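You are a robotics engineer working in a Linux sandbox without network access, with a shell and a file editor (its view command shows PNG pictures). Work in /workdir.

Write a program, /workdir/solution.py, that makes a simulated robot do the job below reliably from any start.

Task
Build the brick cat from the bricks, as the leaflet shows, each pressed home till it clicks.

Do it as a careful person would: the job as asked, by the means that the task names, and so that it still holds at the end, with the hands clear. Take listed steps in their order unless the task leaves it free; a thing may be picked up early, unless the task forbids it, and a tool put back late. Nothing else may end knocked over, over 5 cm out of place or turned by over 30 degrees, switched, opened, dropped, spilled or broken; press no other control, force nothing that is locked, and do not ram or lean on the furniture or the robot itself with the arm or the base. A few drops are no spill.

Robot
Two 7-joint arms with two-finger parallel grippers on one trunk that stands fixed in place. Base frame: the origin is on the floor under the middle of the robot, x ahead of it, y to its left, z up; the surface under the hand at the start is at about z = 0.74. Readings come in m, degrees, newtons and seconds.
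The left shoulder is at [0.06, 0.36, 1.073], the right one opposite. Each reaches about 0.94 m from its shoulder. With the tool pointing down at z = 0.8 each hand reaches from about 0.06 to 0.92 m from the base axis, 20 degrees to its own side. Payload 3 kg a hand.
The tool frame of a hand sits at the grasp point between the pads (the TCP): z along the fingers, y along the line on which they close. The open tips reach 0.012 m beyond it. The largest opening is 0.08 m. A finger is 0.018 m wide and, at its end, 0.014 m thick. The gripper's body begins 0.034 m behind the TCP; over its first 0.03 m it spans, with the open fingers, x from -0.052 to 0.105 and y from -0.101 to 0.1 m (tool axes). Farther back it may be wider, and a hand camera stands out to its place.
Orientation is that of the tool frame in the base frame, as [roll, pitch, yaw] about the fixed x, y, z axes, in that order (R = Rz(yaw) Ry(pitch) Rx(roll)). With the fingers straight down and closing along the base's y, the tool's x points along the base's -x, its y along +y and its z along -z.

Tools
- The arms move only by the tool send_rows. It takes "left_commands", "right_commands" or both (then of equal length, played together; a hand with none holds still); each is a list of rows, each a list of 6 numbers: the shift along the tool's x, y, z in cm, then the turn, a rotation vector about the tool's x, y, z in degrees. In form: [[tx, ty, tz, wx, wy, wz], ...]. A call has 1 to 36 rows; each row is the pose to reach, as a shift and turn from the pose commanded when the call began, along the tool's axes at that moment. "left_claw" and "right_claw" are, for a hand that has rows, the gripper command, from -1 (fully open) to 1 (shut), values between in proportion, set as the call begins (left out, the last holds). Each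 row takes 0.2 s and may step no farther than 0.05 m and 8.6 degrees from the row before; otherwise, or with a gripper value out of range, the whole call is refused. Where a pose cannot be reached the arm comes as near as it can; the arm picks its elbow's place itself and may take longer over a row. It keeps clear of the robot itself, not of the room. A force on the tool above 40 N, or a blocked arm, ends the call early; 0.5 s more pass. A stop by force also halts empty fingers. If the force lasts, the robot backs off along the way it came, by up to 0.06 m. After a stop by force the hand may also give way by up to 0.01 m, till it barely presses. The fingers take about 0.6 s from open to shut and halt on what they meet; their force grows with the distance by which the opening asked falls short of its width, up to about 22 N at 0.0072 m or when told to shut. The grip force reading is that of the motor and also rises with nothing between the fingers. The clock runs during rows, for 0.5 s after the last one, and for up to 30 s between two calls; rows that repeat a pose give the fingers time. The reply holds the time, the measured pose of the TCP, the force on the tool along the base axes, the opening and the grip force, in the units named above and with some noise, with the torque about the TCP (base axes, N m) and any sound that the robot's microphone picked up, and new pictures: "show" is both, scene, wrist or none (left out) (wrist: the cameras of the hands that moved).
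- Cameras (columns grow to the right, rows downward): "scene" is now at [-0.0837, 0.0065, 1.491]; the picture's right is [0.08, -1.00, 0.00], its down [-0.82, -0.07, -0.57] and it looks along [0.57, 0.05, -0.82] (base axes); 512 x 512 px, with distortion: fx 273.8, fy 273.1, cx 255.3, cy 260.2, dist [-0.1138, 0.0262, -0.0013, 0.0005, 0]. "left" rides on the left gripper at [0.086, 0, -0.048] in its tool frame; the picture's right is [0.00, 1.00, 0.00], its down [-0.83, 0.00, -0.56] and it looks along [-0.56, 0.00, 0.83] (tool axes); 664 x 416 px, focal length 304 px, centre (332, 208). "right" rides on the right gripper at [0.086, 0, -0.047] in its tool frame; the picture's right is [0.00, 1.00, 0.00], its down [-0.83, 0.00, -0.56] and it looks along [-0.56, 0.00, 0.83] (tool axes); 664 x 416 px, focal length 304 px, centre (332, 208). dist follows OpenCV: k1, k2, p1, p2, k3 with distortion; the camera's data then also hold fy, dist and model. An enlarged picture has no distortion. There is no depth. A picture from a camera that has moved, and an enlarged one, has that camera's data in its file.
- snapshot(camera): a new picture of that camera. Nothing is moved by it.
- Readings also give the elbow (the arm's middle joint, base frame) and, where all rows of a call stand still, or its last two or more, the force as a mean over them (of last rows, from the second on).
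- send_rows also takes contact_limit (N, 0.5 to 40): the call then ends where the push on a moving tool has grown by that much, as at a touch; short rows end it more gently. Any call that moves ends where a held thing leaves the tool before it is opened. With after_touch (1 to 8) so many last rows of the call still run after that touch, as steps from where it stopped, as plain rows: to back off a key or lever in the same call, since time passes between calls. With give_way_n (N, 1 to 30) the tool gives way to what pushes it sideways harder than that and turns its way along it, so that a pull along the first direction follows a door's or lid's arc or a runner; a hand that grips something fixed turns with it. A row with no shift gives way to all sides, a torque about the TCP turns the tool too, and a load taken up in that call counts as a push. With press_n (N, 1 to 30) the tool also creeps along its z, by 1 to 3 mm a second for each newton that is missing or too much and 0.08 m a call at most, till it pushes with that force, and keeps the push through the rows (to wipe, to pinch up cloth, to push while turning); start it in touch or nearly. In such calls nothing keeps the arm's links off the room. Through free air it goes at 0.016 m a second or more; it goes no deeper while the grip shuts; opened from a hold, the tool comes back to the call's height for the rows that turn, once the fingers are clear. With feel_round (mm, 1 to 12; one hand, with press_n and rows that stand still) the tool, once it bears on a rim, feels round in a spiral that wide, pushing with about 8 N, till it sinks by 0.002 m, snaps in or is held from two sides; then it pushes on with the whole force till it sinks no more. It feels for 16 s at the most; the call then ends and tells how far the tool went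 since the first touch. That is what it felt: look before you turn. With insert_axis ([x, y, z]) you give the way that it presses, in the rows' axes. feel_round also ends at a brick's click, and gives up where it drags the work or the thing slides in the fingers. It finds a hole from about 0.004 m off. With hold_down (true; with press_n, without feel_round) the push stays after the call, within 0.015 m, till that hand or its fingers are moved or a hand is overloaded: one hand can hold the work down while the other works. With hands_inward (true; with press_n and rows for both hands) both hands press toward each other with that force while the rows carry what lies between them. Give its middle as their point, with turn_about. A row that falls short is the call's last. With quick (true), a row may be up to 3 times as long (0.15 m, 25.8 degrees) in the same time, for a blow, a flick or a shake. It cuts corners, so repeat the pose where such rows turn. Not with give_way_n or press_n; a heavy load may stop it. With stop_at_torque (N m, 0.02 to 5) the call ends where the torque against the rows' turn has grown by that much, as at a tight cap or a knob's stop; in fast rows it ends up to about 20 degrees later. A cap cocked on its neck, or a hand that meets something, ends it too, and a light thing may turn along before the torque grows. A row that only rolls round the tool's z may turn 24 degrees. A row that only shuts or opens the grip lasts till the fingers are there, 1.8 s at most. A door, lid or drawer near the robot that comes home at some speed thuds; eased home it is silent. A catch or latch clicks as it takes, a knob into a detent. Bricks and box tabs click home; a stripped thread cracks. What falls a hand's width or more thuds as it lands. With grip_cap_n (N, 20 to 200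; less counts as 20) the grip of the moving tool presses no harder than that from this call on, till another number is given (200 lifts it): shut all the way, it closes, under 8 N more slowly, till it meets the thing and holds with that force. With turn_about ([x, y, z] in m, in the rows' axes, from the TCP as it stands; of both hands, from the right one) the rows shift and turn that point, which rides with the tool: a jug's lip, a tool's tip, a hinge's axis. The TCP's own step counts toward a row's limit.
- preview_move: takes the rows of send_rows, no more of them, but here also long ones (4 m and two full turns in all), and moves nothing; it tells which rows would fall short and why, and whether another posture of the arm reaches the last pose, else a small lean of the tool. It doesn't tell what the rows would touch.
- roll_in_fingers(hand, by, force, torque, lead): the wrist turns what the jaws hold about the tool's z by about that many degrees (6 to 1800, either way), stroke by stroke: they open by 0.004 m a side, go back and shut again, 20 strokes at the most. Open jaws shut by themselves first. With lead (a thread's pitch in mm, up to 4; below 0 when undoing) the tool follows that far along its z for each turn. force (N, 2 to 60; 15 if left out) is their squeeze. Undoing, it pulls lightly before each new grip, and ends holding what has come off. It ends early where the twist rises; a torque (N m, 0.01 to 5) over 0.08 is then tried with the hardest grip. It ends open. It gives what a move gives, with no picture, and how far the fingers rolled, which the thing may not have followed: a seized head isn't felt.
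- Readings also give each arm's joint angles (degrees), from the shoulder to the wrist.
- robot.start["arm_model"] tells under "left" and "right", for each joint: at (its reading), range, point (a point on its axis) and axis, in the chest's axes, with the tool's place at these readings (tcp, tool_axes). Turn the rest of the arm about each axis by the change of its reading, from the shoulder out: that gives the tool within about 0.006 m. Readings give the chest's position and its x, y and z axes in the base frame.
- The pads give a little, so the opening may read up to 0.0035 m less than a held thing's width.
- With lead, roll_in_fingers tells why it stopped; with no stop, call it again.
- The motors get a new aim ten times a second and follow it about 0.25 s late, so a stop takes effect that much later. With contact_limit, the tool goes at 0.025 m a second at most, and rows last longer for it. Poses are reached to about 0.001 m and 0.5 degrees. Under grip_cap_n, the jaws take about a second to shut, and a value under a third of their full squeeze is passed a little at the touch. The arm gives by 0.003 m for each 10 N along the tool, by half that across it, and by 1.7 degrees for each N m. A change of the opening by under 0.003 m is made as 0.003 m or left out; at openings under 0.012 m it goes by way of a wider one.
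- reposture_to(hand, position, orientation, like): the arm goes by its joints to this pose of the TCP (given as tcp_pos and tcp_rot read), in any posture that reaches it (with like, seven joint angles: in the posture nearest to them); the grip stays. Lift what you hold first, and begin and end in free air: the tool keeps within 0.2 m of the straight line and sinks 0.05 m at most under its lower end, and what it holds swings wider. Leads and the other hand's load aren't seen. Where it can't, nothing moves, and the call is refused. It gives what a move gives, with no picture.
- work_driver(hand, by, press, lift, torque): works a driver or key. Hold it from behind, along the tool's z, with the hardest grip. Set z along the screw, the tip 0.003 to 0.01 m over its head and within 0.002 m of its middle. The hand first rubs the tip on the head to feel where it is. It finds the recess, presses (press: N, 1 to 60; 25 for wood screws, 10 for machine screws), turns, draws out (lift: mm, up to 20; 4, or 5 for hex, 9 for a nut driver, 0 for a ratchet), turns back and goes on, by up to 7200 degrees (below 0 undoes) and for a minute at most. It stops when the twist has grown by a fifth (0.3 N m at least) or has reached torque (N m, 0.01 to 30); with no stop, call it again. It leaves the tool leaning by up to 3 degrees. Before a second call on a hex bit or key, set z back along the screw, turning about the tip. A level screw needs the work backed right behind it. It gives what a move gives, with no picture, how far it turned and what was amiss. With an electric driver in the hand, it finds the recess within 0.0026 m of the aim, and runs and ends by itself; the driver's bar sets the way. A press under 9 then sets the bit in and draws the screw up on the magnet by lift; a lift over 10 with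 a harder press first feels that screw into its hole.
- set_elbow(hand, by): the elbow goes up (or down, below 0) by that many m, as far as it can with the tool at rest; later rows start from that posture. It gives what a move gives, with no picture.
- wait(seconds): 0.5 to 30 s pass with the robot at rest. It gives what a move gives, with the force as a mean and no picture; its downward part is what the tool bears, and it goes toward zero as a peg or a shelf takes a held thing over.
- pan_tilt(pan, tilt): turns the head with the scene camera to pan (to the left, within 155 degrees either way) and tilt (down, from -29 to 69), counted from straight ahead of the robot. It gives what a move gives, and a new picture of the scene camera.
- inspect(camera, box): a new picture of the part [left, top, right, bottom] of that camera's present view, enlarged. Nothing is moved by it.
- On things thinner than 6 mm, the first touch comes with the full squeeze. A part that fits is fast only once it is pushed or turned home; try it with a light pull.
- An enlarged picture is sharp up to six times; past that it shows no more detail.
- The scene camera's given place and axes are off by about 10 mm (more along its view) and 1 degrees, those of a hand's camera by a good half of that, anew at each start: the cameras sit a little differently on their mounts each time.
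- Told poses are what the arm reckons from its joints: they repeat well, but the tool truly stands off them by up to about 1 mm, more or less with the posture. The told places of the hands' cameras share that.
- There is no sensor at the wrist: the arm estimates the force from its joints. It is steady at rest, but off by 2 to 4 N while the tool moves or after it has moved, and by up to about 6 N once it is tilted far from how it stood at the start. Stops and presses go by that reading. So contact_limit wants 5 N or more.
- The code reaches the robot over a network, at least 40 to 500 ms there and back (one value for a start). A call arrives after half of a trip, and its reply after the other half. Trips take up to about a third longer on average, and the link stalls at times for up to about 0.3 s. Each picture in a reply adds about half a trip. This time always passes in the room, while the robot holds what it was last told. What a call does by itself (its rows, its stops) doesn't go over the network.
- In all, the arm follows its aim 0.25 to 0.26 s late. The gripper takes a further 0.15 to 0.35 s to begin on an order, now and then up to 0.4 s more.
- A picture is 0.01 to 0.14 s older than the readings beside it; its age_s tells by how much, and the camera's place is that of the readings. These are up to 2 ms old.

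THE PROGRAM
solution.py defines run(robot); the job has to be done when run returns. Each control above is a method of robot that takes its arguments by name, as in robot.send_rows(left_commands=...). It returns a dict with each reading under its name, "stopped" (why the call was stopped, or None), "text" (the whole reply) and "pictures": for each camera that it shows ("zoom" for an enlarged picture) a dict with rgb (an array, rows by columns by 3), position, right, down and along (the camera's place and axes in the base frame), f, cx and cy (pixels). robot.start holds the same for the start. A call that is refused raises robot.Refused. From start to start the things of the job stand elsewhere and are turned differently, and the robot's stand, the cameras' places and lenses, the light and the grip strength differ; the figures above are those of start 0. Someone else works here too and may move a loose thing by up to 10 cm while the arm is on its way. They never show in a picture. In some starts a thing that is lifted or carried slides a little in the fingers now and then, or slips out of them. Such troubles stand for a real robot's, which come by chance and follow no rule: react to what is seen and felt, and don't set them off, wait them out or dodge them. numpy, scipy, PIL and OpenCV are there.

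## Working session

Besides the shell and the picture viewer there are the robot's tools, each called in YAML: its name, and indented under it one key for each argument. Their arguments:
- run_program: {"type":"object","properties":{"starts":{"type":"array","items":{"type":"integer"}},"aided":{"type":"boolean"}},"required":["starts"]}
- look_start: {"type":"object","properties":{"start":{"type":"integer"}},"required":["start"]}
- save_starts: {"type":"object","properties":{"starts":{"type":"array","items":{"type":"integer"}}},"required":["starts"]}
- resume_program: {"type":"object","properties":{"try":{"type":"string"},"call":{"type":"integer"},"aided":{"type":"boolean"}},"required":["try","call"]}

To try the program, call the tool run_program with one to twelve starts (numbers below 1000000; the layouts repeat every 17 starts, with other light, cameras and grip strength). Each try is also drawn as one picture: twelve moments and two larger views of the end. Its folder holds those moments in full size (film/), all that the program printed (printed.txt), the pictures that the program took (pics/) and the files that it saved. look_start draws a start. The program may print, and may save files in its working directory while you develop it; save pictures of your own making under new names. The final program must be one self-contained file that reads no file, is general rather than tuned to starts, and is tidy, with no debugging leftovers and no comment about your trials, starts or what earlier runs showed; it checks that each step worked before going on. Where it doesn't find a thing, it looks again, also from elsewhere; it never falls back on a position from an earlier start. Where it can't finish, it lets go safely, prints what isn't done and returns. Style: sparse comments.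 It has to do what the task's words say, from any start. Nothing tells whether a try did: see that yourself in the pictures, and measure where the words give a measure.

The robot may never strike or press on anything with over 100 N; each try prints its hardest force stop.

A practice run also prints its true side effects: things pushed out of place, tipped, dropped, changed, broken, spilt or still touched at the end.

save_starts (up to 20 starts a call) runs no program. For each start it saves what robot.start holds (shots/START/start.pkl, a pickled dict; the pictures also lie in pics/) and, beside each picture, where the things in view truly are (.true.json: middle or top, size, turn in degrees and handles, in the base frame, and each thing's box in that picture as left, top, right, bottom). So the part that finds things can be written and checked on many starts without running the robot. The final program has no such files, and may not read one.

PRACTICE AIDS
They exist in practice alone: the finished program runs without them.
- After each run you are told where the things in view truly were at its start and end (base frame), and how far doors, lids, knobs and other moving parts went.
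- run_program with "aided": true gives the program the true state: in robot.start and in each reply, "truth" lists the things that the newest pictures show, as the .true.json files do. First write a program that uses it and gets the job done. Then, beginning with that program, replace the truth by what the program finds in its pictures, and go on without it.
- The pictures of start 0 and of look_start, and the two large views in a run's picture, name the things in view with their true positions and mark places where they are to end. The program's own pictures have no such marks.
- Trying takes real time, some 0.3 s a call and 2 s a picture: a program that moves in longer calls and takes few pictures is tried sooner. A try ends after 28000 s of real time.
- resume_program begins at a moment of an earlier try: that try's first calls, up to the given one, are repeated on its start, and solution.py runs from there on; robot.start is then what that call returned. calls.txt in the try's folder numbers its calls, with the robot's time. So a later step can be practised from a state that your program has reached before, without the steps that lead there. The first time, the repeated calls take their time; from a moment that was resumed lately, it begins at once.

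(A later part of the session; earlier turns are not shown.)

run_program:
  starts: [797,798,799,800,801,802,803,804,805,806,807,808]

```text
start 797: the program ran to its end; ended at 848 s after 414 calls; force stops 0; side effects: none; picture: runs/039_start797/film.png
truly, at the start (base frame, m): green base plate middle [0.711, 0.038, 0.745], turned -98.0 degrees; white two-by-two brick middle [0.78, -0.1, 0.752], turned 57.0 degrees; white two-by-two brick middle [0.783, 0.06, 0.752], turned 88.0 degrees; orange two-by-six brick middle [0.787, -0.194, 0.752], turned 102.0 degrees; orange two-by-four brick middle [0.613, -0.243, 0.752], turned 74.0 degrees; white two-by-two brick middle [0.793, 0.141, 0.752], turned 87.0 degrees; red two-by-two building plate middle [0.816, 0.31, 0.745], turned 87.0 degrees; brown one-by-two brick middle [0.572, -0.163, 0.752], turned 95.0 degrees; orange two-by-three brick middle [0.895, 0.305, 0.752], turned 61.0 degrees; white one-by-two brick middle [0.628, 0.294, 0.752], turned 76.0 degrees; orange two-by-four brick middle [0.708, 0.274, 0.752], turned -81.0 degrees; pink one-by-two building tile middle [0.735, -0.239, 0.743], turned -88.0 degrees; brown one-by-two sloped brick middle [0.62, 0.067, 0.752], turned 95.0 degrees; brown one-by-two sloped brick middle [0.565, 0.207, 0.752], turned 101.0 degrees
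truly, at the end (base frame, m): green base plate middle [0.683, 0.034, 0.745], turned -97.0 degrees; white two-by-two brick middle [0.68, 0.002, 0.797], turned 83.0 degrees; white two-by-two brick middle [0.68, 0.002, 0.758], turned 83.0 degrees; orange two-by-six brick middle [0.684, 0.034, 0.777], turned -97.0 degrees; orange two-by-four brick middle [0.68, 0.002, 0.841], turned -7.0 degrees; white two-by-two brick middle [0.687, 0.065, 0.758], turned 83.0 degrees; red two-by-two building plate middle [0.68, 0.002, 0.809], turned 83.0 degrees; brown one-by-two brick middle [0.688, 0.073, 0.816], turned 173.0 degrees; orange two-by-three brick middle [0.679, -0.006, 0.822], turned 83.0 degrees; white one-by-two brick middle [0.688, 0.073, 0.835], turned -7.0 degrees; orange two-by-four brick middle [0.685, 0.049, 0.796], turned -97.0 degrees; pink one-by-two building tile middle [0.677, -0.022, 0.833], turned -7.0 degrees; brown one-by-two sloped brick middle [0.704, -0.001, 0.861], turned -97.0 degrees; brown one-by-two sloped brick middle [0.656, 0.005, 0.861], turned -97.0 degrees
With 11 of 13 parts on: the brown sloped brick cannot be taken as it lies.
The cat is built.

start 798: the program ran to its end; ended at 814 s after 401 calls; force stops 1, the hardest at 40 N; side effects: none; picture: runs/039_start798/film.png
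truly, at the start (base frame, m): green base plate middle [0.732, -0.023, 0.745], turned -112.0 degrees; white two-by-two brick middle [0.721, -0.197, 0.752], turned 116.0 degrees; white two-by-two brick middle [0.638, 0.071, 0.752], turned 55.0 degrees; orange two-by-six brick middle [0.837, -0.061, 0.752], turned 89.0 degrees; orange two-by-four brick middle [0.791, -0.264, 0.752], turned 85.0 degrees; white two-by-two brick middle [0.698, 0.116, 0.752], turned 102.0 degrees; red two-by-two building plate middle [0.778, 0.187, 0.745], turned 89.0 degrees; brown one-by-two brick middle [0.614, -0.049, 0.752], turned 114.0 degrees; orange two-by-three brick middle [0.925, 0.277, 0.752], turned 61.0 degrees; white one-by-two brick middle [0.654, 0.291, 0.752], turned 80.0 degrees; orange two-by-four brick middle [0.587, 0.271, 0.752], turned -82.0 degrees; pink one-by-two building tile middle [0.577, -0.1, 0.743], turned -67.0 degrees; brown one-by-two sloped brick middle [0.647, 0.153, 0.752], turned 86.0 degrees; brown one-by-two sloped brick middle [0.715, 0.189, 0.752], turned 124.0 degrees
truly, at the end (base frame, m): green base plate middle [0.693, -0.014, 0.745], turned -113.0 degrees; white two-by-two brick middle [0.68, -0.044, 0.797], turned 157.0 degrees; white two-by-two brick middle [0.68, -0.044, 0.758], turned 67.0 degrees; orange two-by-six brick middle [0.693, -0.014, 0.777], turned 67.0 degrees; orange two-by-four brick middle [0.699, 0.001, 0.797], turned 67.0 degrees; white two-by-two brick middle [0.705, 0.015, 0.758], turned 67.0 degrees; brown one-by-two brick middle [0.708, 0.023, 0.816], turned 157.0 degrees; orange two-by-three brick middle [0.677, -0.051, 0.822], turned 67.0 degrees; white one-by-two brick middle [0.708, 0.023, 0.835],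 turned 157.0 degrees; orange two-by-four brick middle [0.68, -0.044, 0.841], turned -23.0 degrees; pink one-by-two building tile middle [0.671, -0.066, 0.833], turned -23.0 degrees; brown one-by-two sloped brick middle [0.702, -0.053, 0.861], turned -112.0 degrees; brown one-by-two sloped brick middle [0.658, -0.034, 0.861], turned -113.0 degrees
With 0 of 13 parts on: the fingers did not close well on the green base plate.
With 6 of 13 parts on: the brown 1x2 brick cannot be taken as it lies.
The cat is built.

start 799: the program ran to its end; ended at 815 s after 432 calls; force stops 0; side effects: none; picture: runs/039_start799/film.png
truly, at the start (base frame, m): green base plate middle [0.742, 0.013, 0.745], turned -93.0 degrees; white two-by-two brick middle [0.607, -0.113, 0.752], turned 96.0 degrees; white two-by-two brick middle [0.581, 0.075, 0.752], turned 66.0 degrees; orange two-by-six brick middle [0.787, -0.195, 0.752], turned 70.0 degrees; orange two-by-four brick middle [0.711, -0.27, 0.752], turned 79.0 degrees; white two-by-two brick middle [0.789, 0.192, 0.752], turned 101.0 degrees; red two-by-two building plate middle [0.735, 0.241, 0.745], turned 86.0 degrees; brown one-by-two brick middle [0.688, -0.136, 0.752], turned 78.0 degrees; orange two-by-three brick middle [0.835, 0.29, 0.752], turned 80.0 degrees; white one-by-two brick middle [0.597, 0.302, 0.752], turned 121.0 degrees; orange two-by-four brick middle [0.714, 0.325, 0.752], turned -99.0 degrees; pink one-by-two building tile middle [0.636, -0.257, 0.743], turned -81.0 degrees; brown one-by-two sloped brick middle [0.677, 0.161, 0.752], turned 83.0 degrees; brown one-by-two sloped brick middle [0.633, 0.119, 0.752], turned 112.0 degrees
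truly, at the end (base frame, m): green base plate middle [0.698, 0.011, 0.745], turned -93.0 degrees; white two-by-two brick middle [0.699, 0.043, 0.758], turned 87.0 degrees; white two-by-two brick middle [0.696, -0.021, 0.758], turned 87.0 degrees; orange two-by-six brick middle [0.698, 0.011, 0.777], turned 87.0 degrees; orange two-by-four brick middle [0.698, 0.027, 0.797], turned 87.0 degrees; white two-by-two brick middle [0.696, -0.021, 0.796], turned 87.0 degrees; red two-by-two building plate middle [0.696, -0.021, 0.809], turned 87.0 degrees; brown one-by-two brick middle [0.7, 0.051, 0.816], turned -3.0 degrees; orange two-by-three brick middle [0.696, -0.029, 0.822], turned 87.0 degrees; white one-by-two brick middle [0.7, 0.051, 0.835], turned 177.0 degrees; orange two-by-four brick middle [0.696, -0.021, 0.841], turned 177.0 degrees; pink one-by-two building tile middle [0.695, -0.045, 0.833], turned -3.0 degrees; brown one-by-two sloped brick middle [0.672, -0.02, 0.86], turned -93.0 degrees; brown one-by-two sloped brick middle [0.72, -0.022, 0.861], turned -93.0 degrees
With 5 of 13 parts on: the red 2x2 plate slipped out of the fingers.
The cat is built.

start 800: the program ran to its end; ended at 1706 s after 756 calls; force stops 0; side effects: none; picture: runs/039_start800/film.png
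truly, at the start (base frame, m): green base plate middle [0.692, -0.029, 0.745], turned -107.0 degrees; white two-by-two brick middle [0.788, -0.029, 0.752], turned 86.0 degrees; white two-by-two brick middle [0.68, 0.076, 0.752], turned 82.0 degrees; orange two-by-six brick middle [0.789, -0.233, 0.752], turned 98.0 degrees; orange two-by-four brick middle [0.787, -0.121, 0.752], turned 105.0 degrees; white two-by-two brick middle [0.762, 0.21, 0.752], turned 54.0 degrees; red two-by-two building plate middle [0.785, 0.271, 0.745], turned 93.0 degrees; brown one-by-two brick middle [0.732, -0.168, 0.752], turned 110.0 degrees; orange two-by-three brick middle [0.883, 0.296, 0.752], turned 117.0 degrees; white one-by-two brick middle [0.629, 0.328, 0.752], turned 93.0 degrees; orange two-by-four brick middle [0.712, 0.302, 0.752], turned -59.0 degrees; pink one-by-two building tile middle [0.565, -0.08, 0.743], turned -99.0 degrees; brown one-by-two sloped brick middle [0.592, 0.049, 0.752], turned 53.0 degrees; brown one-by-two sloped brick middle [0.708, 0.222, 0.752], turned 71.0 degrees
truly, at the end (base frame, m): green base plate middle [0.675, -0.029, 0.745], turned -107.0 degrees; white two-by-two brick middle [0.684, 0.002, 0.758], turned 73.0 degrees; white two-by-two brick middle [0.666, -0.059, 0.758], turned 73.0 degrees; orange two-by-six brick middle [0.675, -0.029, 0.777], turned 73.0 degrees; orange two-by-four brick middle [0.68, -0.014, 0.797], turned 73.0 degrees; white two-by-two brick middle [0.667, -0.06, 0.798], turned 73.0 degrees; brown one-by-two brick middle [0.687, 0.009, 0.816], turned 163.0 degrees; orange two-by-three brick middle [0.667, -0.068, 0.824], turned 73.0 degrees; white one-by-two brick middle [0.687, 0.009, 0.835], turned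 163.0 degrees; orange two-by-four brick middle [0.672, -0.062, 0.843], turned -17.0 degrees; pink one-by-two building tile middle [0.664, -0.084, 0.835], turned -16.0 degrees; brown one-by-two sloped brick middle [0.74, -0.162, 0.752], turned -77.0 degrees; brown one-by-two sloped brick middle [0.708, 0.222, 0.752], turned 71.0 degrees
With 10 of 13 parts on: the pink tile cannot be taken as it lies.
With 11 of 13 parts on: the brown sloped brick did not stay in its place.
With 11 of 13 parts on: the cat is not where it was.
With 11 of 13 parts on: the cat is not where it was.
With 11 of 13 parts on: the cat is not where it was.
With 11 of 13 parts on: the brown sloped brick slipped out of the fingers.
With 11 of 13 parts on: the cat is not where it was.
With 11 of 13 parts on: the brown sloped brick slipped out of the fingers.
With 11 of 13 parts on: the cat is not where it was.
Not done: still to be put on are brown sloped brick, brown sloped brick.

start 801: the program ran to its end; ended at 892 s after 445 calls; force stops 0; side effects: none; picture: runs/039_start801/film.png
truly, at the start (base frame, m): green base plate middle [0.689, 0.002, 0.745], turned -98.0 degrees; white two-by-two brick middle [0.75, -0.109, 0.752], turned 84.0 degrees; white two-by-two brick middle [0.717, 0.228, 0.752], turned 66.0 degrees; orange two-by-six brick middle [0.807, -0.126, 0.752], turned 82.0 degrees; orange two-by-four brick middle [0.595, -0.141, 0.752], turned 113.0 degrees; white two-by-two brick middle [0.901, 0.194, 0.752], turned 79.0 degrees; red two-by-two building plate middle [0.814, 0.297, 0.745], turned 87.0 degrees; brown one-by-two brick middle [0.672, -0.137, 0.752], turned 128.0 degrees; orange two-by-three brick middle [0.906, 0.306, 0.752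], turned 68.0 degrees; white one-by-two brick middle [0.704, 0.298, 0.752], turned 55.0 degrees; orange two-by-four brick middle [0.81, 0.144, 0.752], turned -115.0 degrees; pink one-by-two building tile middle [0.682, -0.246, 0.743], turned -121.0 degrees; brown one-by-two sloped brick middle [0.672, 0.117, 0.752], turned 81.0 degrees; brown one-by-two sloped brick middle [0.752, 0.104, 0.752], turned 68.0 degrees
truly, at the end (base frame, m): green base plate middle [0.675, 0.005, 0.745], turned -96.0 degrees; white two-by-two brick middle [0.671, -0.027, 0.796], turned 84.0 degrees; orange two-by-six brick middle [0.675, 0.005, 0.777], turned 84.0 degrees; orange two-by-four brick middle [0.677, 0.021, 0.797], turned 84.0 degrees; white two-by-two brick middle [0.679, 0.037, 0.758], turned 84.0 degrees; red two-by-two building plate middle [0.671, -0.027, 0.809], turned 84.0 degrees; brown one-by-two brick middle [0.68, 0.045, 0.816], turned 174.0 degrees; orange two-by-three brick middle [0.67, -0.035, 0.822], turned 83.0 degrees; white one-by-two brick middle [0.679, 0.044, 0.835], turned -6.0 degrees; orange two-by-four brick middle [0.671, -0.027, 0.841], turned 174.0 degrees; pink one-by-two building tile middle [0.669, -0.051, 0.833], turned 174.0 degrees; brown one-by-two sloped brick middle [0.695, -0.03, 0.861], turned -96.0 degrees; brown one-by-two sloped brick middle [0.647, -0.024, 0.86], turned -97.0 degrees
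With 0 of 13 parts on: the right hand was held up on its way.
With 0 of 13 parts on: the white 2x2 brick slipped out of the fingers.
The cat is built.

start 802: the program ran to its end; ended at 769 s after 399 calls; force stops 0; side effects: none; picture: runs/039_start802/film.png
truly, at the start (base frame, m): green base plate middle [0.67, -0.034, 0.745], turned -108.0 degrees; white two-by-two brick middle [0.758, -0.031, 0.752], turned 128.0 degrees; white two-by-two brick middle [0.749, 0.151, 0.752], turned 85.0 degrees; orange two-by-six brick middle [0.777, -0.234, 0.752], turned 97.0 degrees; orange two-by-four brick middle [0.702, -0.224, 0.752], turned 86.0 degrees; white two-by-two brick middle [0.745, 0.237, 0.752], turned 73.0 degrees; red two-by-two building plate middle [0.78, 0.3, 0.745], turned 75.0 degrees; brown one-by-two brick middle [0.677, -0.141, 0.752], turned 103.0 degrees; orange two-by-three brick middle [0.889, 0.239, 0.752], turned 123.0 degrees; white one-by-two brick middle [0.591, 0.23, 0.752], turned 67.0 degrees; orange two-by-four brick middle [0.714, 0.311, 0.752], turned -99.0 degrees; pink one-by-two building tile middle [0.761, -0.105, 0.743], turned -81.0 degrees; brown one-by-two sloped brick middle [0.605, 0.148, 0.752], turned 82.0 degrees; brown one-by-two sloped brick middle [0.648, 0.184, 0.752], turned 103.0 degrees
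truly, at the end (base frame, m): green base plate middle [0.661, -0.033, 0.745], turned -106.0 degrees; white two-by-two brick middle [0.653, -0.064, 0.758], turned 164.0 degrees; white two-by-two brick middle [0.67, -0.002, 0.758], turned 74.0 degrees; orange two-by-six brick middle [0.661, -0.033, 0.777], turned 74.0 degrees; orange two-by-four brick middle [0.666, -0.017, 0.797], turned 74.0 degrees; white two-by-two brick middle [0.653, -0.064, 0.797], turned 74.0 degrees; brown one-by-two brick middle [0.672, 0.006, 0.816], turned 164.0 degrees; orange two-by-three brick middle [0.65, -0.071, 0.822], turned 74.0 degrees; white one-by-two brick middle [0.672, 0.006, 0.835], turned -16.0 degrees; orange two-by-four brick middle [0.653, -0.064, 0.841], turned -16.0 degrees; pink one-by-two building tile middle [0.646, -0.087, 0.833], turned 165.0 degrees; brown one-by-two sloped brick middle [0.676, -0.07, 0.861], turned -105.0 degrees; brown one-by-two sloped brick middle [0.629, -0.057, 0.861], turned -106.0 degrees
With 10 of 13 parts on: the pink tile has moved.
The cat is built.

start 803: the program ran to its end; ended at 961 s after 430 calls; force stops 0; side effects: none; picture: runs/039_start803/film.png
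truly, at the start (base frame, m): green base plate middle [0.715, -0.029, 0.745], turned -99.0 degrees; white two-by-two brick middle [0.806, -0.03, 0.752], turned 119.0 degrees; white two-by-two brick middle [0.708, 0.201, 0.752], turned 68.0 degrees; orange two-by-six brick middle [0.789, -0.197, 0.752], turned 98.0 degrees; orange two-by-four brick middle [0.713, -0.226, 0.752], turned 84.0 degrees; white two-by-two brick middle [0.815, 0.161, 0.752], turned 85.0 degrees; red two-by-two building plate middle [0.705, 0.273, 0.745], turned 92.0 degrees; brown one-by-two brick middle [0.565, -0.087, 0.752], turned 104.0 degrees; orange two-by-three brick middle [0.845, 0.26, 0.752], turned 91.0 degrees; white one-by-two brick middle [0.656, 0.326, 0.752], turned 62.0 degrees; orange two-by-four brick middle [0.579, 0.246, 0.752], turned -92.0 degrees; pink one-by-two building tile middle [0.639, -0.142, 0.743], turned -65.0 degrees; brown one-by-two sloped brick middle [0.728, 0.085, 0.752], turned 92.0 degrees; brown one-by-two sloped brick middle [0.758, 0.173, 0.752], turned 95.0 degrees
truly, at the end (base frame, m): green base plate middle [0.682, -0.022, 0.745], turned -99.0 degrees; white two-by-two brick middle [0.677, -0.053, 0.796], turned 81.0 degrees; white two-by-two brick middle [0.687, 0.01, 0.758], turned 81.0 degrees; orange two-by-six brick middle [0.682, -0.022, 0.777], turned 81.0 degrees; orange two-by-four brick middle [0.684, -0.006, 0.797], turned 81.0 degrees; white two-by-two brick middle [0.677, -0.053, 0.758], turned 81.0 degrees; red two-by-two building plate middle [0.677, -0.053, 0.809], turned 81.0 degrees; brown one-by-two brick middle [0.688, 0.018, 0.816], turned 171.0 degrees; orange two-by-three brick middle [0.675, -0.061, 0.822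], turned 81.0 degrees; white one-by-two brick middle [0.688, 0.018, 0.835], turned -9.0 degrees; orange two-by-four brick middle [0.677, -0.053, 0.841], turned -9.0 degrees; pink one-by-two building tile middle [0.673, -0.077, 0.833], turned -9.0 degrees; brown one-by-two sloped brick middle [0.7, -0.057, 0.861], turned -99.0 degrees; brown one-by-two sloped brick middle [0.653, -0.049, 0.861], turned -99.0 degrees
With 0 of 13 parts on: the white 2x2 brick has moved.
With 10 of 13 parts on: the pink tile cannot be taken as it lies.
The cat is built.

start 804: the program ran to its end; ended at 684 s after 372 calls; force stops 0; side effects: none; picture: runs/039_start804/film.png
truly, at the start (base frame, m): green base plate middle [0.701, -0.032, 0.745], turned -108.0 degrees; white two-by-two brick middle [0.735, -0.147, 0.752], turned 106.0 degrees; white two-by-two brick middle [0.601, 0.071, 0.752], turned 63.0 degrees; orange two-by-six brick middle [0.788, -0.158, 0.752], turned 90.0 degrees; orange two-by-four brick middle [0.591, -0.242, 0.752], turned 111.0 degrees; white two-by-two brick middle [0.731, 0.162, 0.752], turned 80.0 degrees; red two-by-two building plate middle [0.796, 0.282, 0.745], turned 72.0 degrees; brown one-by-two brick middle [0.589, -0.084, 0.752], turned 84.0 degrees; orange two-by-three brick middle [0.85, 0.249, 0.752], turned 85.0 degrees; white one-by-two brick middle [0.563, 0.221, 0.752], turned 97.0 degrees; orange two-by-four brick middle [0.727, 0.289, 0.752], turned -92.0 degrees; pink one-by-two building tile middle [0.578, -0.173, 0.743], turned -85.0 degrees; brown one-by-two sloped brick middle [0.652, 0.125, 0.752], turned 84.0 degrees; brown one-by-two sloped brick middle [0.791, 0.187, 0.752], turned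 75.0 degrees
truly, at the end (base frame, m): green base plate middle [0.684, -0.036, 0.745], turned -106.0 degrees; white two-by-two brick middle [0.675, -0.066, 0.758], turned 74.0 degrees; orange two-by-six brick middle [0.685, -0.036, 0.777], turned 73.0 degrees; orange two-by-four brick middle [0.689, -0.02, 0.797], turned 73.0 degrees; white two-by-two brick middle [0.675, -0.066, 0.796], turned 73.0 degrees; brown one-by-two brick middle [0.696, 0.003, 0.816], turned 164.0 degrees; orange two-by-three brick middle [0.673, -0.074, 0.822], turned 73.0 degrees; white one-by-two brick middle [0.696, 0.003, 0.835], turned 164.0 degrees; orange two-by-four brick middle [0.675, -0.066, 0.841], turned -17.0 degrees; pink one-by-two building tile middle [0.669, -0.089, 0.833], turned -17.0 degrees; brown one-by-two sloped brick middle [0.698, -0.073, 0.861], turned -107.0 degrees; brown one-by-two sloped brick middle [0.652, -0.06, 0.86], turned -107.0 degrees
With 10 of 13 parts on: the pink tile cannot be taken as it lies.
The cat is built.

start 805: the program ran to its end; ended at 848 s after 383 calls; force stops 0; side effects: none; picture: runs/039_start805/film.png
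truly, at the start (base frame, m): green base plate middle [0.692, 0.005, 0.745], turned -124.0 degrees; white two-by-two brick middle [0.731, -0.119, 0.752], turned 76.0 degrees; white two-by-two brick middle [0.714, 0.129, 0.752], turned 58.0 degrees; orange two-by-six brick middle [0.815, -0.128, 0.752], turned 78.0 degrees; orange two-by-four brick middle [0.731, -0.247, 0.752], turned 78.0 degrees; white two-by-two brick middle [0.763, 0.205, 0.752], turned 69.0 degrees; red two-by-two building plate middle [0.783, 0.308, 0.745], turned 108.0 degrees; brown one-by-two brick middle [0.642, -0.116, 0.752], turned 80.0 degrees; orange two-by-three brick middle [0.833, 0.156, 0.752], turned 84.0 degrees; white one-by-two brick middle [0.623, 0.258, 0.752], turned 92.0 degrees; orange two-by-four brick middle [0.713, 0.326, 0.752], turned -122.0 degrees; pink one-by-two building tile middle [0.621, -0.211, 0.743], turned -77.0 degrees; brown one-by-two sloped brick middle [0.775, 0.123, 0.752], turned 93.0 degrees; brown one-by-two sloped brick middle [0.55, 0.169, 0.752], turned 105.0 degrees
truly, at the end (base frame, m): green base plate middle [0.675, 0.002, 0.745], turned -124.0 degrees; white two-by-two brick middle [0.657, -0.025, 0.758], turned 56.0 degrees; orange two-by-six brick middle [0.675, 0.002, 0.777], turned 56.0 degrees; orange two-by-four brick middle [0.684, 0.015, 0.796], turned 56.0 degrees; brown one-by-two brick middle [0.697, 0.035, 0.816], turned 146.0 degrees; orange two-by-three brick middle [0.652, -0.031, 0.822], turned 56.0 degrees; white one-by-two brick middle [0.697, 0.035, 0.835], turned 146.0 degrees; orange two-by-four brick middle [0.656, -0.025, 0.841], turned -34.0 degrees; pink one-by-two building tile middle [0.643, -0.044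, 0.833], turned -34.0 degrees; brown one-by-two sloped brick middle [0.676, -0.038, 0.861], turned -124.0 degrees; brown one-by-two sloped brick middle [0.637, -0.011, 0.861], turned -124.0 degrees
With 8 of 13 parts on: the white 1x2 brick slipped out of the fingers.
The cat is built.

start 806: the program ran to its end; ended at 793 s after 374 calls; force stops 0; side effects: none; picture: runs/039_start806/film.png
truly, at the start (base frame, m): green base plate middle [0.745, -0.017, 0.745], turned -109.0 degrees; white two-by-two brick middle [0.603, -0.145, 0.752], turned 122.0 degrees; white two-by-two brick middle [0.602, 0.203, 0.752], turned 121.0 degrees; orange two-by-six brick middle [0.785, -0.153, 0.752], turned 66.0 degrees; orange two-by-four brick middle [0.76, -0.263, 0.752], turned 106.0 degrees; white two-by-two brick middle [0.72, 0.177, 0.752], turned 73.0 degrees; red two-by-two building plate middle [0.774, 0.291, 0.745], turned 99.0 degrees; brown one-by-two brick middle [0.605, -0.088, 0.752], turned 106.0 degrees; orange two-by-three brick middle [0.899, 0.291, 0.752], turned 112.0 degrees; white one-by-two brick middle [0.795, 0.199, 0.752], turned 129.0 degrees; orange two-by-four brick middle [0.709, 0.271, 0.752], turned -94.0 degrees; pink one-by-two building tile middle [0.553, -0.207, 0.743], turned -99.0 degrees; brown one-by-two sloped brick middle [0.562, 0.121, 0.752], turned 108.0 degrees; brown one-by-two sloped brick middle [0.635, 0.146, 0.752], turned 96.0 degrees
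truly, at the end (base frame, m): green base plate middle [0.694, -0.001, 0.745], turned -109.0 degrees; white two-by-two brick middle [0.684, -0.031, 0.758], turned 161.0 degrees; white two-by-two brick middle [0.684, -0.031, 0.797], turned 161.0 degrees; orange two-by-six brick middle [0.694, -0.001, 0.777], turned 71.0 degrees; orange two-by-four brick middle [0.7, 0.014, 0.797], turned 71.0 degrees; red two-by-two building plate middle [0.684, -0.031, 0.809], turned 71.0 degrees; brown one-by-two brick middle [0.708, 0.037, 0.816], turned 161.0 degrees; orange two-by-three brick middle [0.681, -0.039, 0.822], turned 71.0 degrees; white one-by-two brick middle [0.708, 0.037, 0.835], turned 161.0 degrees; orange two-by-four brick middle [0.684, -0.031, 0.841], turned -19.0 degrees; pink one-by-two building tile middle [0.676, -0.054, 0.833], turned -19.0 degrees; brown one-by-two sloped brick middle [0.661, -0.023, 0.86], turned -109.0 degrees; brown one-by-two sloped brick middle [0.706, -0.039, 0.861], turned -109.0 degrees
The cat is built.

start 807: the program ran to its end; ended at 908 s after 423 calls; force stops 0; side effects: none; picture: runs/039_start807/film.png
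truly, at the start (base frame, m): green base plate middle [0.755, -0.002, 0.745], turned -83.0 degrees; white two-by-two brick middle [0.66, -0.097, 0.752], turned 123.0 degrees; white two-by-two brick middle [0.64, 0.058, 0.752], turned 103.0 degrees; orange two-by-six brick middle [0.849, -0.078, 0.752], turned 78.0 degrees; orange two-by-four brick middle [0.733, -0.231, 0.752], turned 113.0 degrees; white two-by-two brick middle [0.709, 0.1, 0.752], turned 84.0 degrees; red two-by-two building plate middle [0.807, 0.296, 0.745], turned 67.0 degrees; brown one-by-two brick middle [0.75, -0.155, 0.752], turned 57.0 degrees; orange two-by-three brick middle [0.861, 0.236, 0.752], turned 88.0 degrees; white one-by-two brick middle [0.65, 0.315, 0.752], turned 73.0 degrees; orange two-by-four brick middle [0.707, 0.277, 0.752], turned -81.0 degrees; pink one-by-two building tile middle [0.791, -0.248, 0.743], turned -95.0 degrees; brown one-by-two sloped brick middle [0.651, 0.135, 0.752], turned 120.0 degrees; brown one-by-two sloped brick middle [0.737, 0.171, 0.752], turned 96.0 degrees
truly, at the end (base frame, m): green base plate middle [0.707, 0.018, 0.745], turned -85.0 degrees; white two-by-two brick middle [0.704, 0.049, 0.758], turned 95.0 degrees; white two-by-two brick middle [0.709, -0.014, 0.758], turned 95.0 degrees; orange two-by-six brick middle [0.706, 0.018, 0.777], turned 95.0 degrees; orange two-by-four brick middle [0.705, 0.034, 0.797], turned 95.0 degrees; white two-by-two brick middle [0.709, -0.014, 0.797], turned 95.0 degrees; red two-by-two building plate middle [0.709, -0.014, 0.809], turned 95.0 degrees; brown one-by-two brick middle [0.703, 0.057, 0.816], turned 5.0 degrees; orange two-by-three brick middle [0.71, -0.022, 0.822], turned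 95.0 degrees; white one-by-two brick middle [0.703, 0.057, 0.835], turned 5.0 degrees; orange two-by-four brick middle [0.709, -0.014, 0.841], turned 5.0 degrees; pink one-by-two building tile middle [0.711, -0.038, 0.833], turned -175.0 degrees; brown one-by-two sloped brick middle [0.733, -0.012, 0.861], turned -85.0 degrees; brown one-by-two sloped brick middle [0.685, -0.016, 0.861], turned -85.0 degrees
With 6 of 13 parts on: the brown 1x2 brick has moved.
The cat is built.

start 808: the program ran to its end; ended at 743 s after 393 calls; force stops 0; side effects: none; picture: runs/039_start808/film.png
truly, at the start (base frame, m): green base plate middle [0.703, -0.018, 0.745], turned -75.0 degrees; white two-by-two brick middle [0.619, -0.062, 0.752], turned 103.0 degrees; white two-by-two brick middle [0.791, 0.09, 0.752], turned 116.0 degrees; orange two-by-six brick middle [0.841, -0.159, 0.752], turned 85.0 degrees; orange two-by-four brick middle [0.744, -0.253, 0.752], turned 84.0 degrees; white two-by-two brick middle [0.811, 0.153, 0.752], turned 65.0 degrees; red two-by-two building plate middle [0.703, 0.243, 0.745], turned 86.0 degrees; brown one-by-two brick middle [0.67, -0.133, 0.752], turned 61.0 degrees; orange two-by-three brick middle [0.862, 0.293, 0.752], turned 99.0 degrees; white one-by-two brick middle [0.586, 0.175, 0.752], turned 109.0 degrees; orange two-by-four brick middle [0.723, 0.315, 0.752], turned -83.0 degrees; pink one-by-two building tile middle [0.634, -0.225, 0.743], turned -99.0 degrees; brown one-by-two sloped brick middle [0.76, 0.206, 0.752], turned 85.0 degrees; brown one-by-two sloped brick middle [0.614, 0.099, 0.752], turned 73.0 degrees
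truly, at the end (base frame, m): green base plate middle [0.691, -0.017, 0.745], turned -76.0 degrees; white two-by-two brick middle [0.698, -0.048, 0.758], turned 104.0 degrees; white two-by-two brick middle [0.683, 0.014, 0.758], turned 104.0 degrees; orange two-by-six brick middle [0.691, -0.017, 0.777], turned 104.0 degrees; orange two-by-four brick middle [0.687, -0.002, 0.797], turned 104.0 degrees; white two-by-two brick middle [0.698, -0.048, 0.796], turned 104.0 degrees; red two-by-two building plate middle [0.698, -0.048, 0.809], turned 104.0 degrees; brown one-by-two brick middle [0.681, 0.022, 0.816], turned 14.0 degrees; orange two-by-three brick middle [0.7, -0.056, 0.822], turned 104.0 degrees; white one-by-two brick middle [0.681, 0.022, 0.835], turned -167.0 degrees; orange two-by-four brick middle [0.698, -0.048, 0.841], turned -166.0 degrees; pink one-by-two building tile middle [0.704, -0.072, 0.833], turned -167.0 degrees; brown one-by-two sloped brick middle [0.675, -0.054, 0.86], turned -77.0 degrees; brown one-by-two sloped brick middle [0.721, -0.043, 0.861], turned -76.0 degrees
With 1 of 13 parts on: the white 2x2 brick cannot be set on as it is held.
With 1 of 13 parts on: the white 2x2 brick slipped out of the fingers.
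The cat is built.
```

```bash
cd /workdir && md5sum solution.py && ls runs | tail -3 && ls runs/039_start800 && tail -30 runs/039_start800/printed.txt
```

```text
6bc6ad2941619b58be86b3fe56a5827a  solution.py
039_start807
039_start808
fake0
calls.txt
film
film.png
pics
printed.txt
solution.py
With 10 of 13 parts on: the pink tile cannot be taken as it lies.
With 11 of 13 parts on: the brown sloped brick did not stay in its place.
With 11 of 13 parts on: the cat is not where it was.
With 11 of 13 parts on: the cat is not where it was.
With 11 of 13 parts on: the cat is not where it was.
With 11 of 13 parts on: the brown sloped brick slipped out of the fingers.
With 11 of 13 parts on: the cat is not where it was.
With 11 of 13 parts on: the brown sloped brick slipped out of the fingers.
With 11 of 13 parts on: the cat is not where it was.
Not done: still to be put on are brown sloped brick, brown sloped brick.
```

View /workdir/runs/039_start800/film.png

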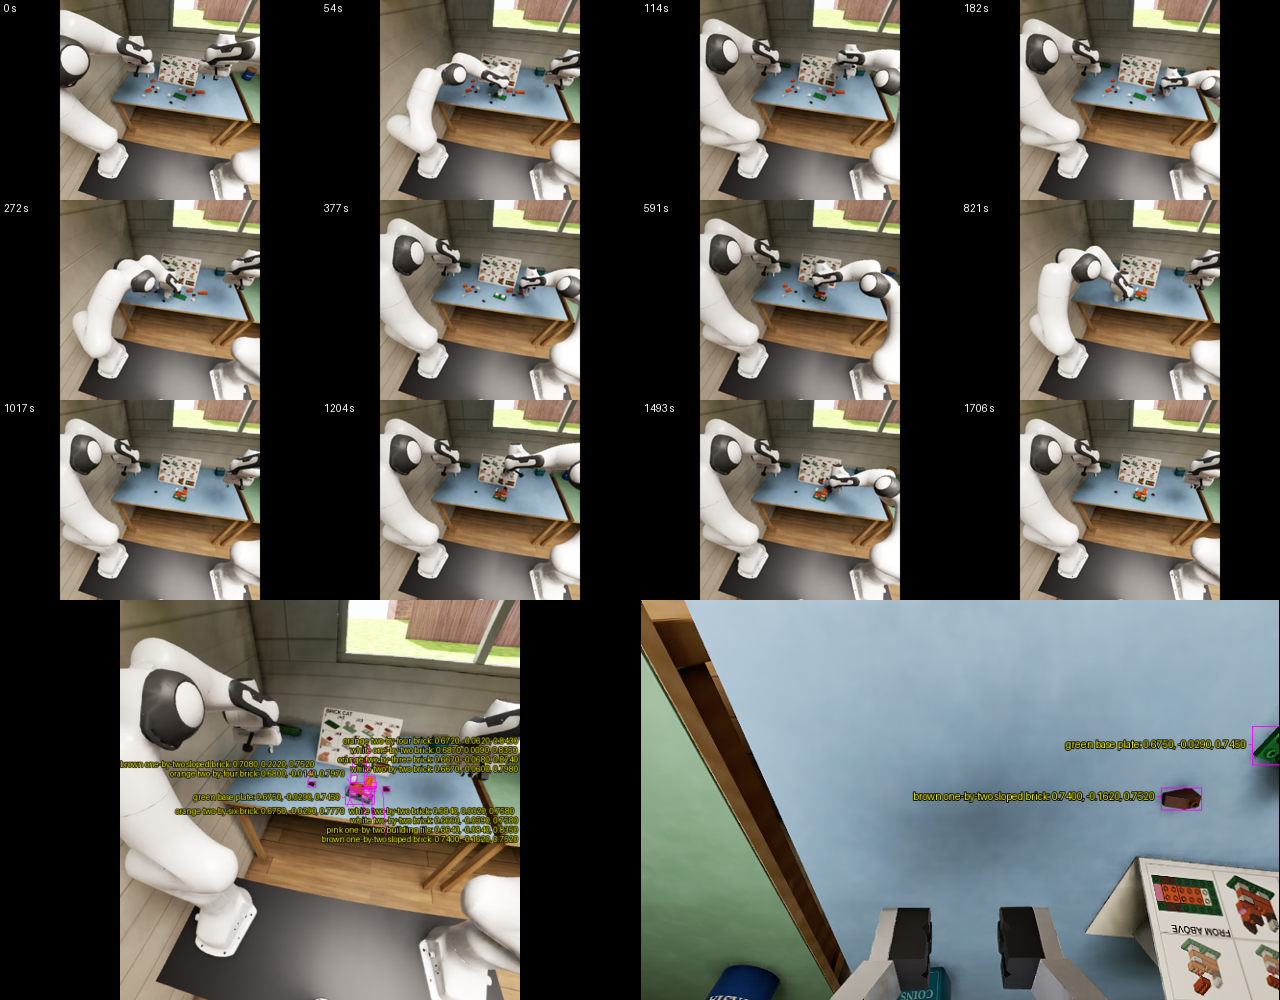

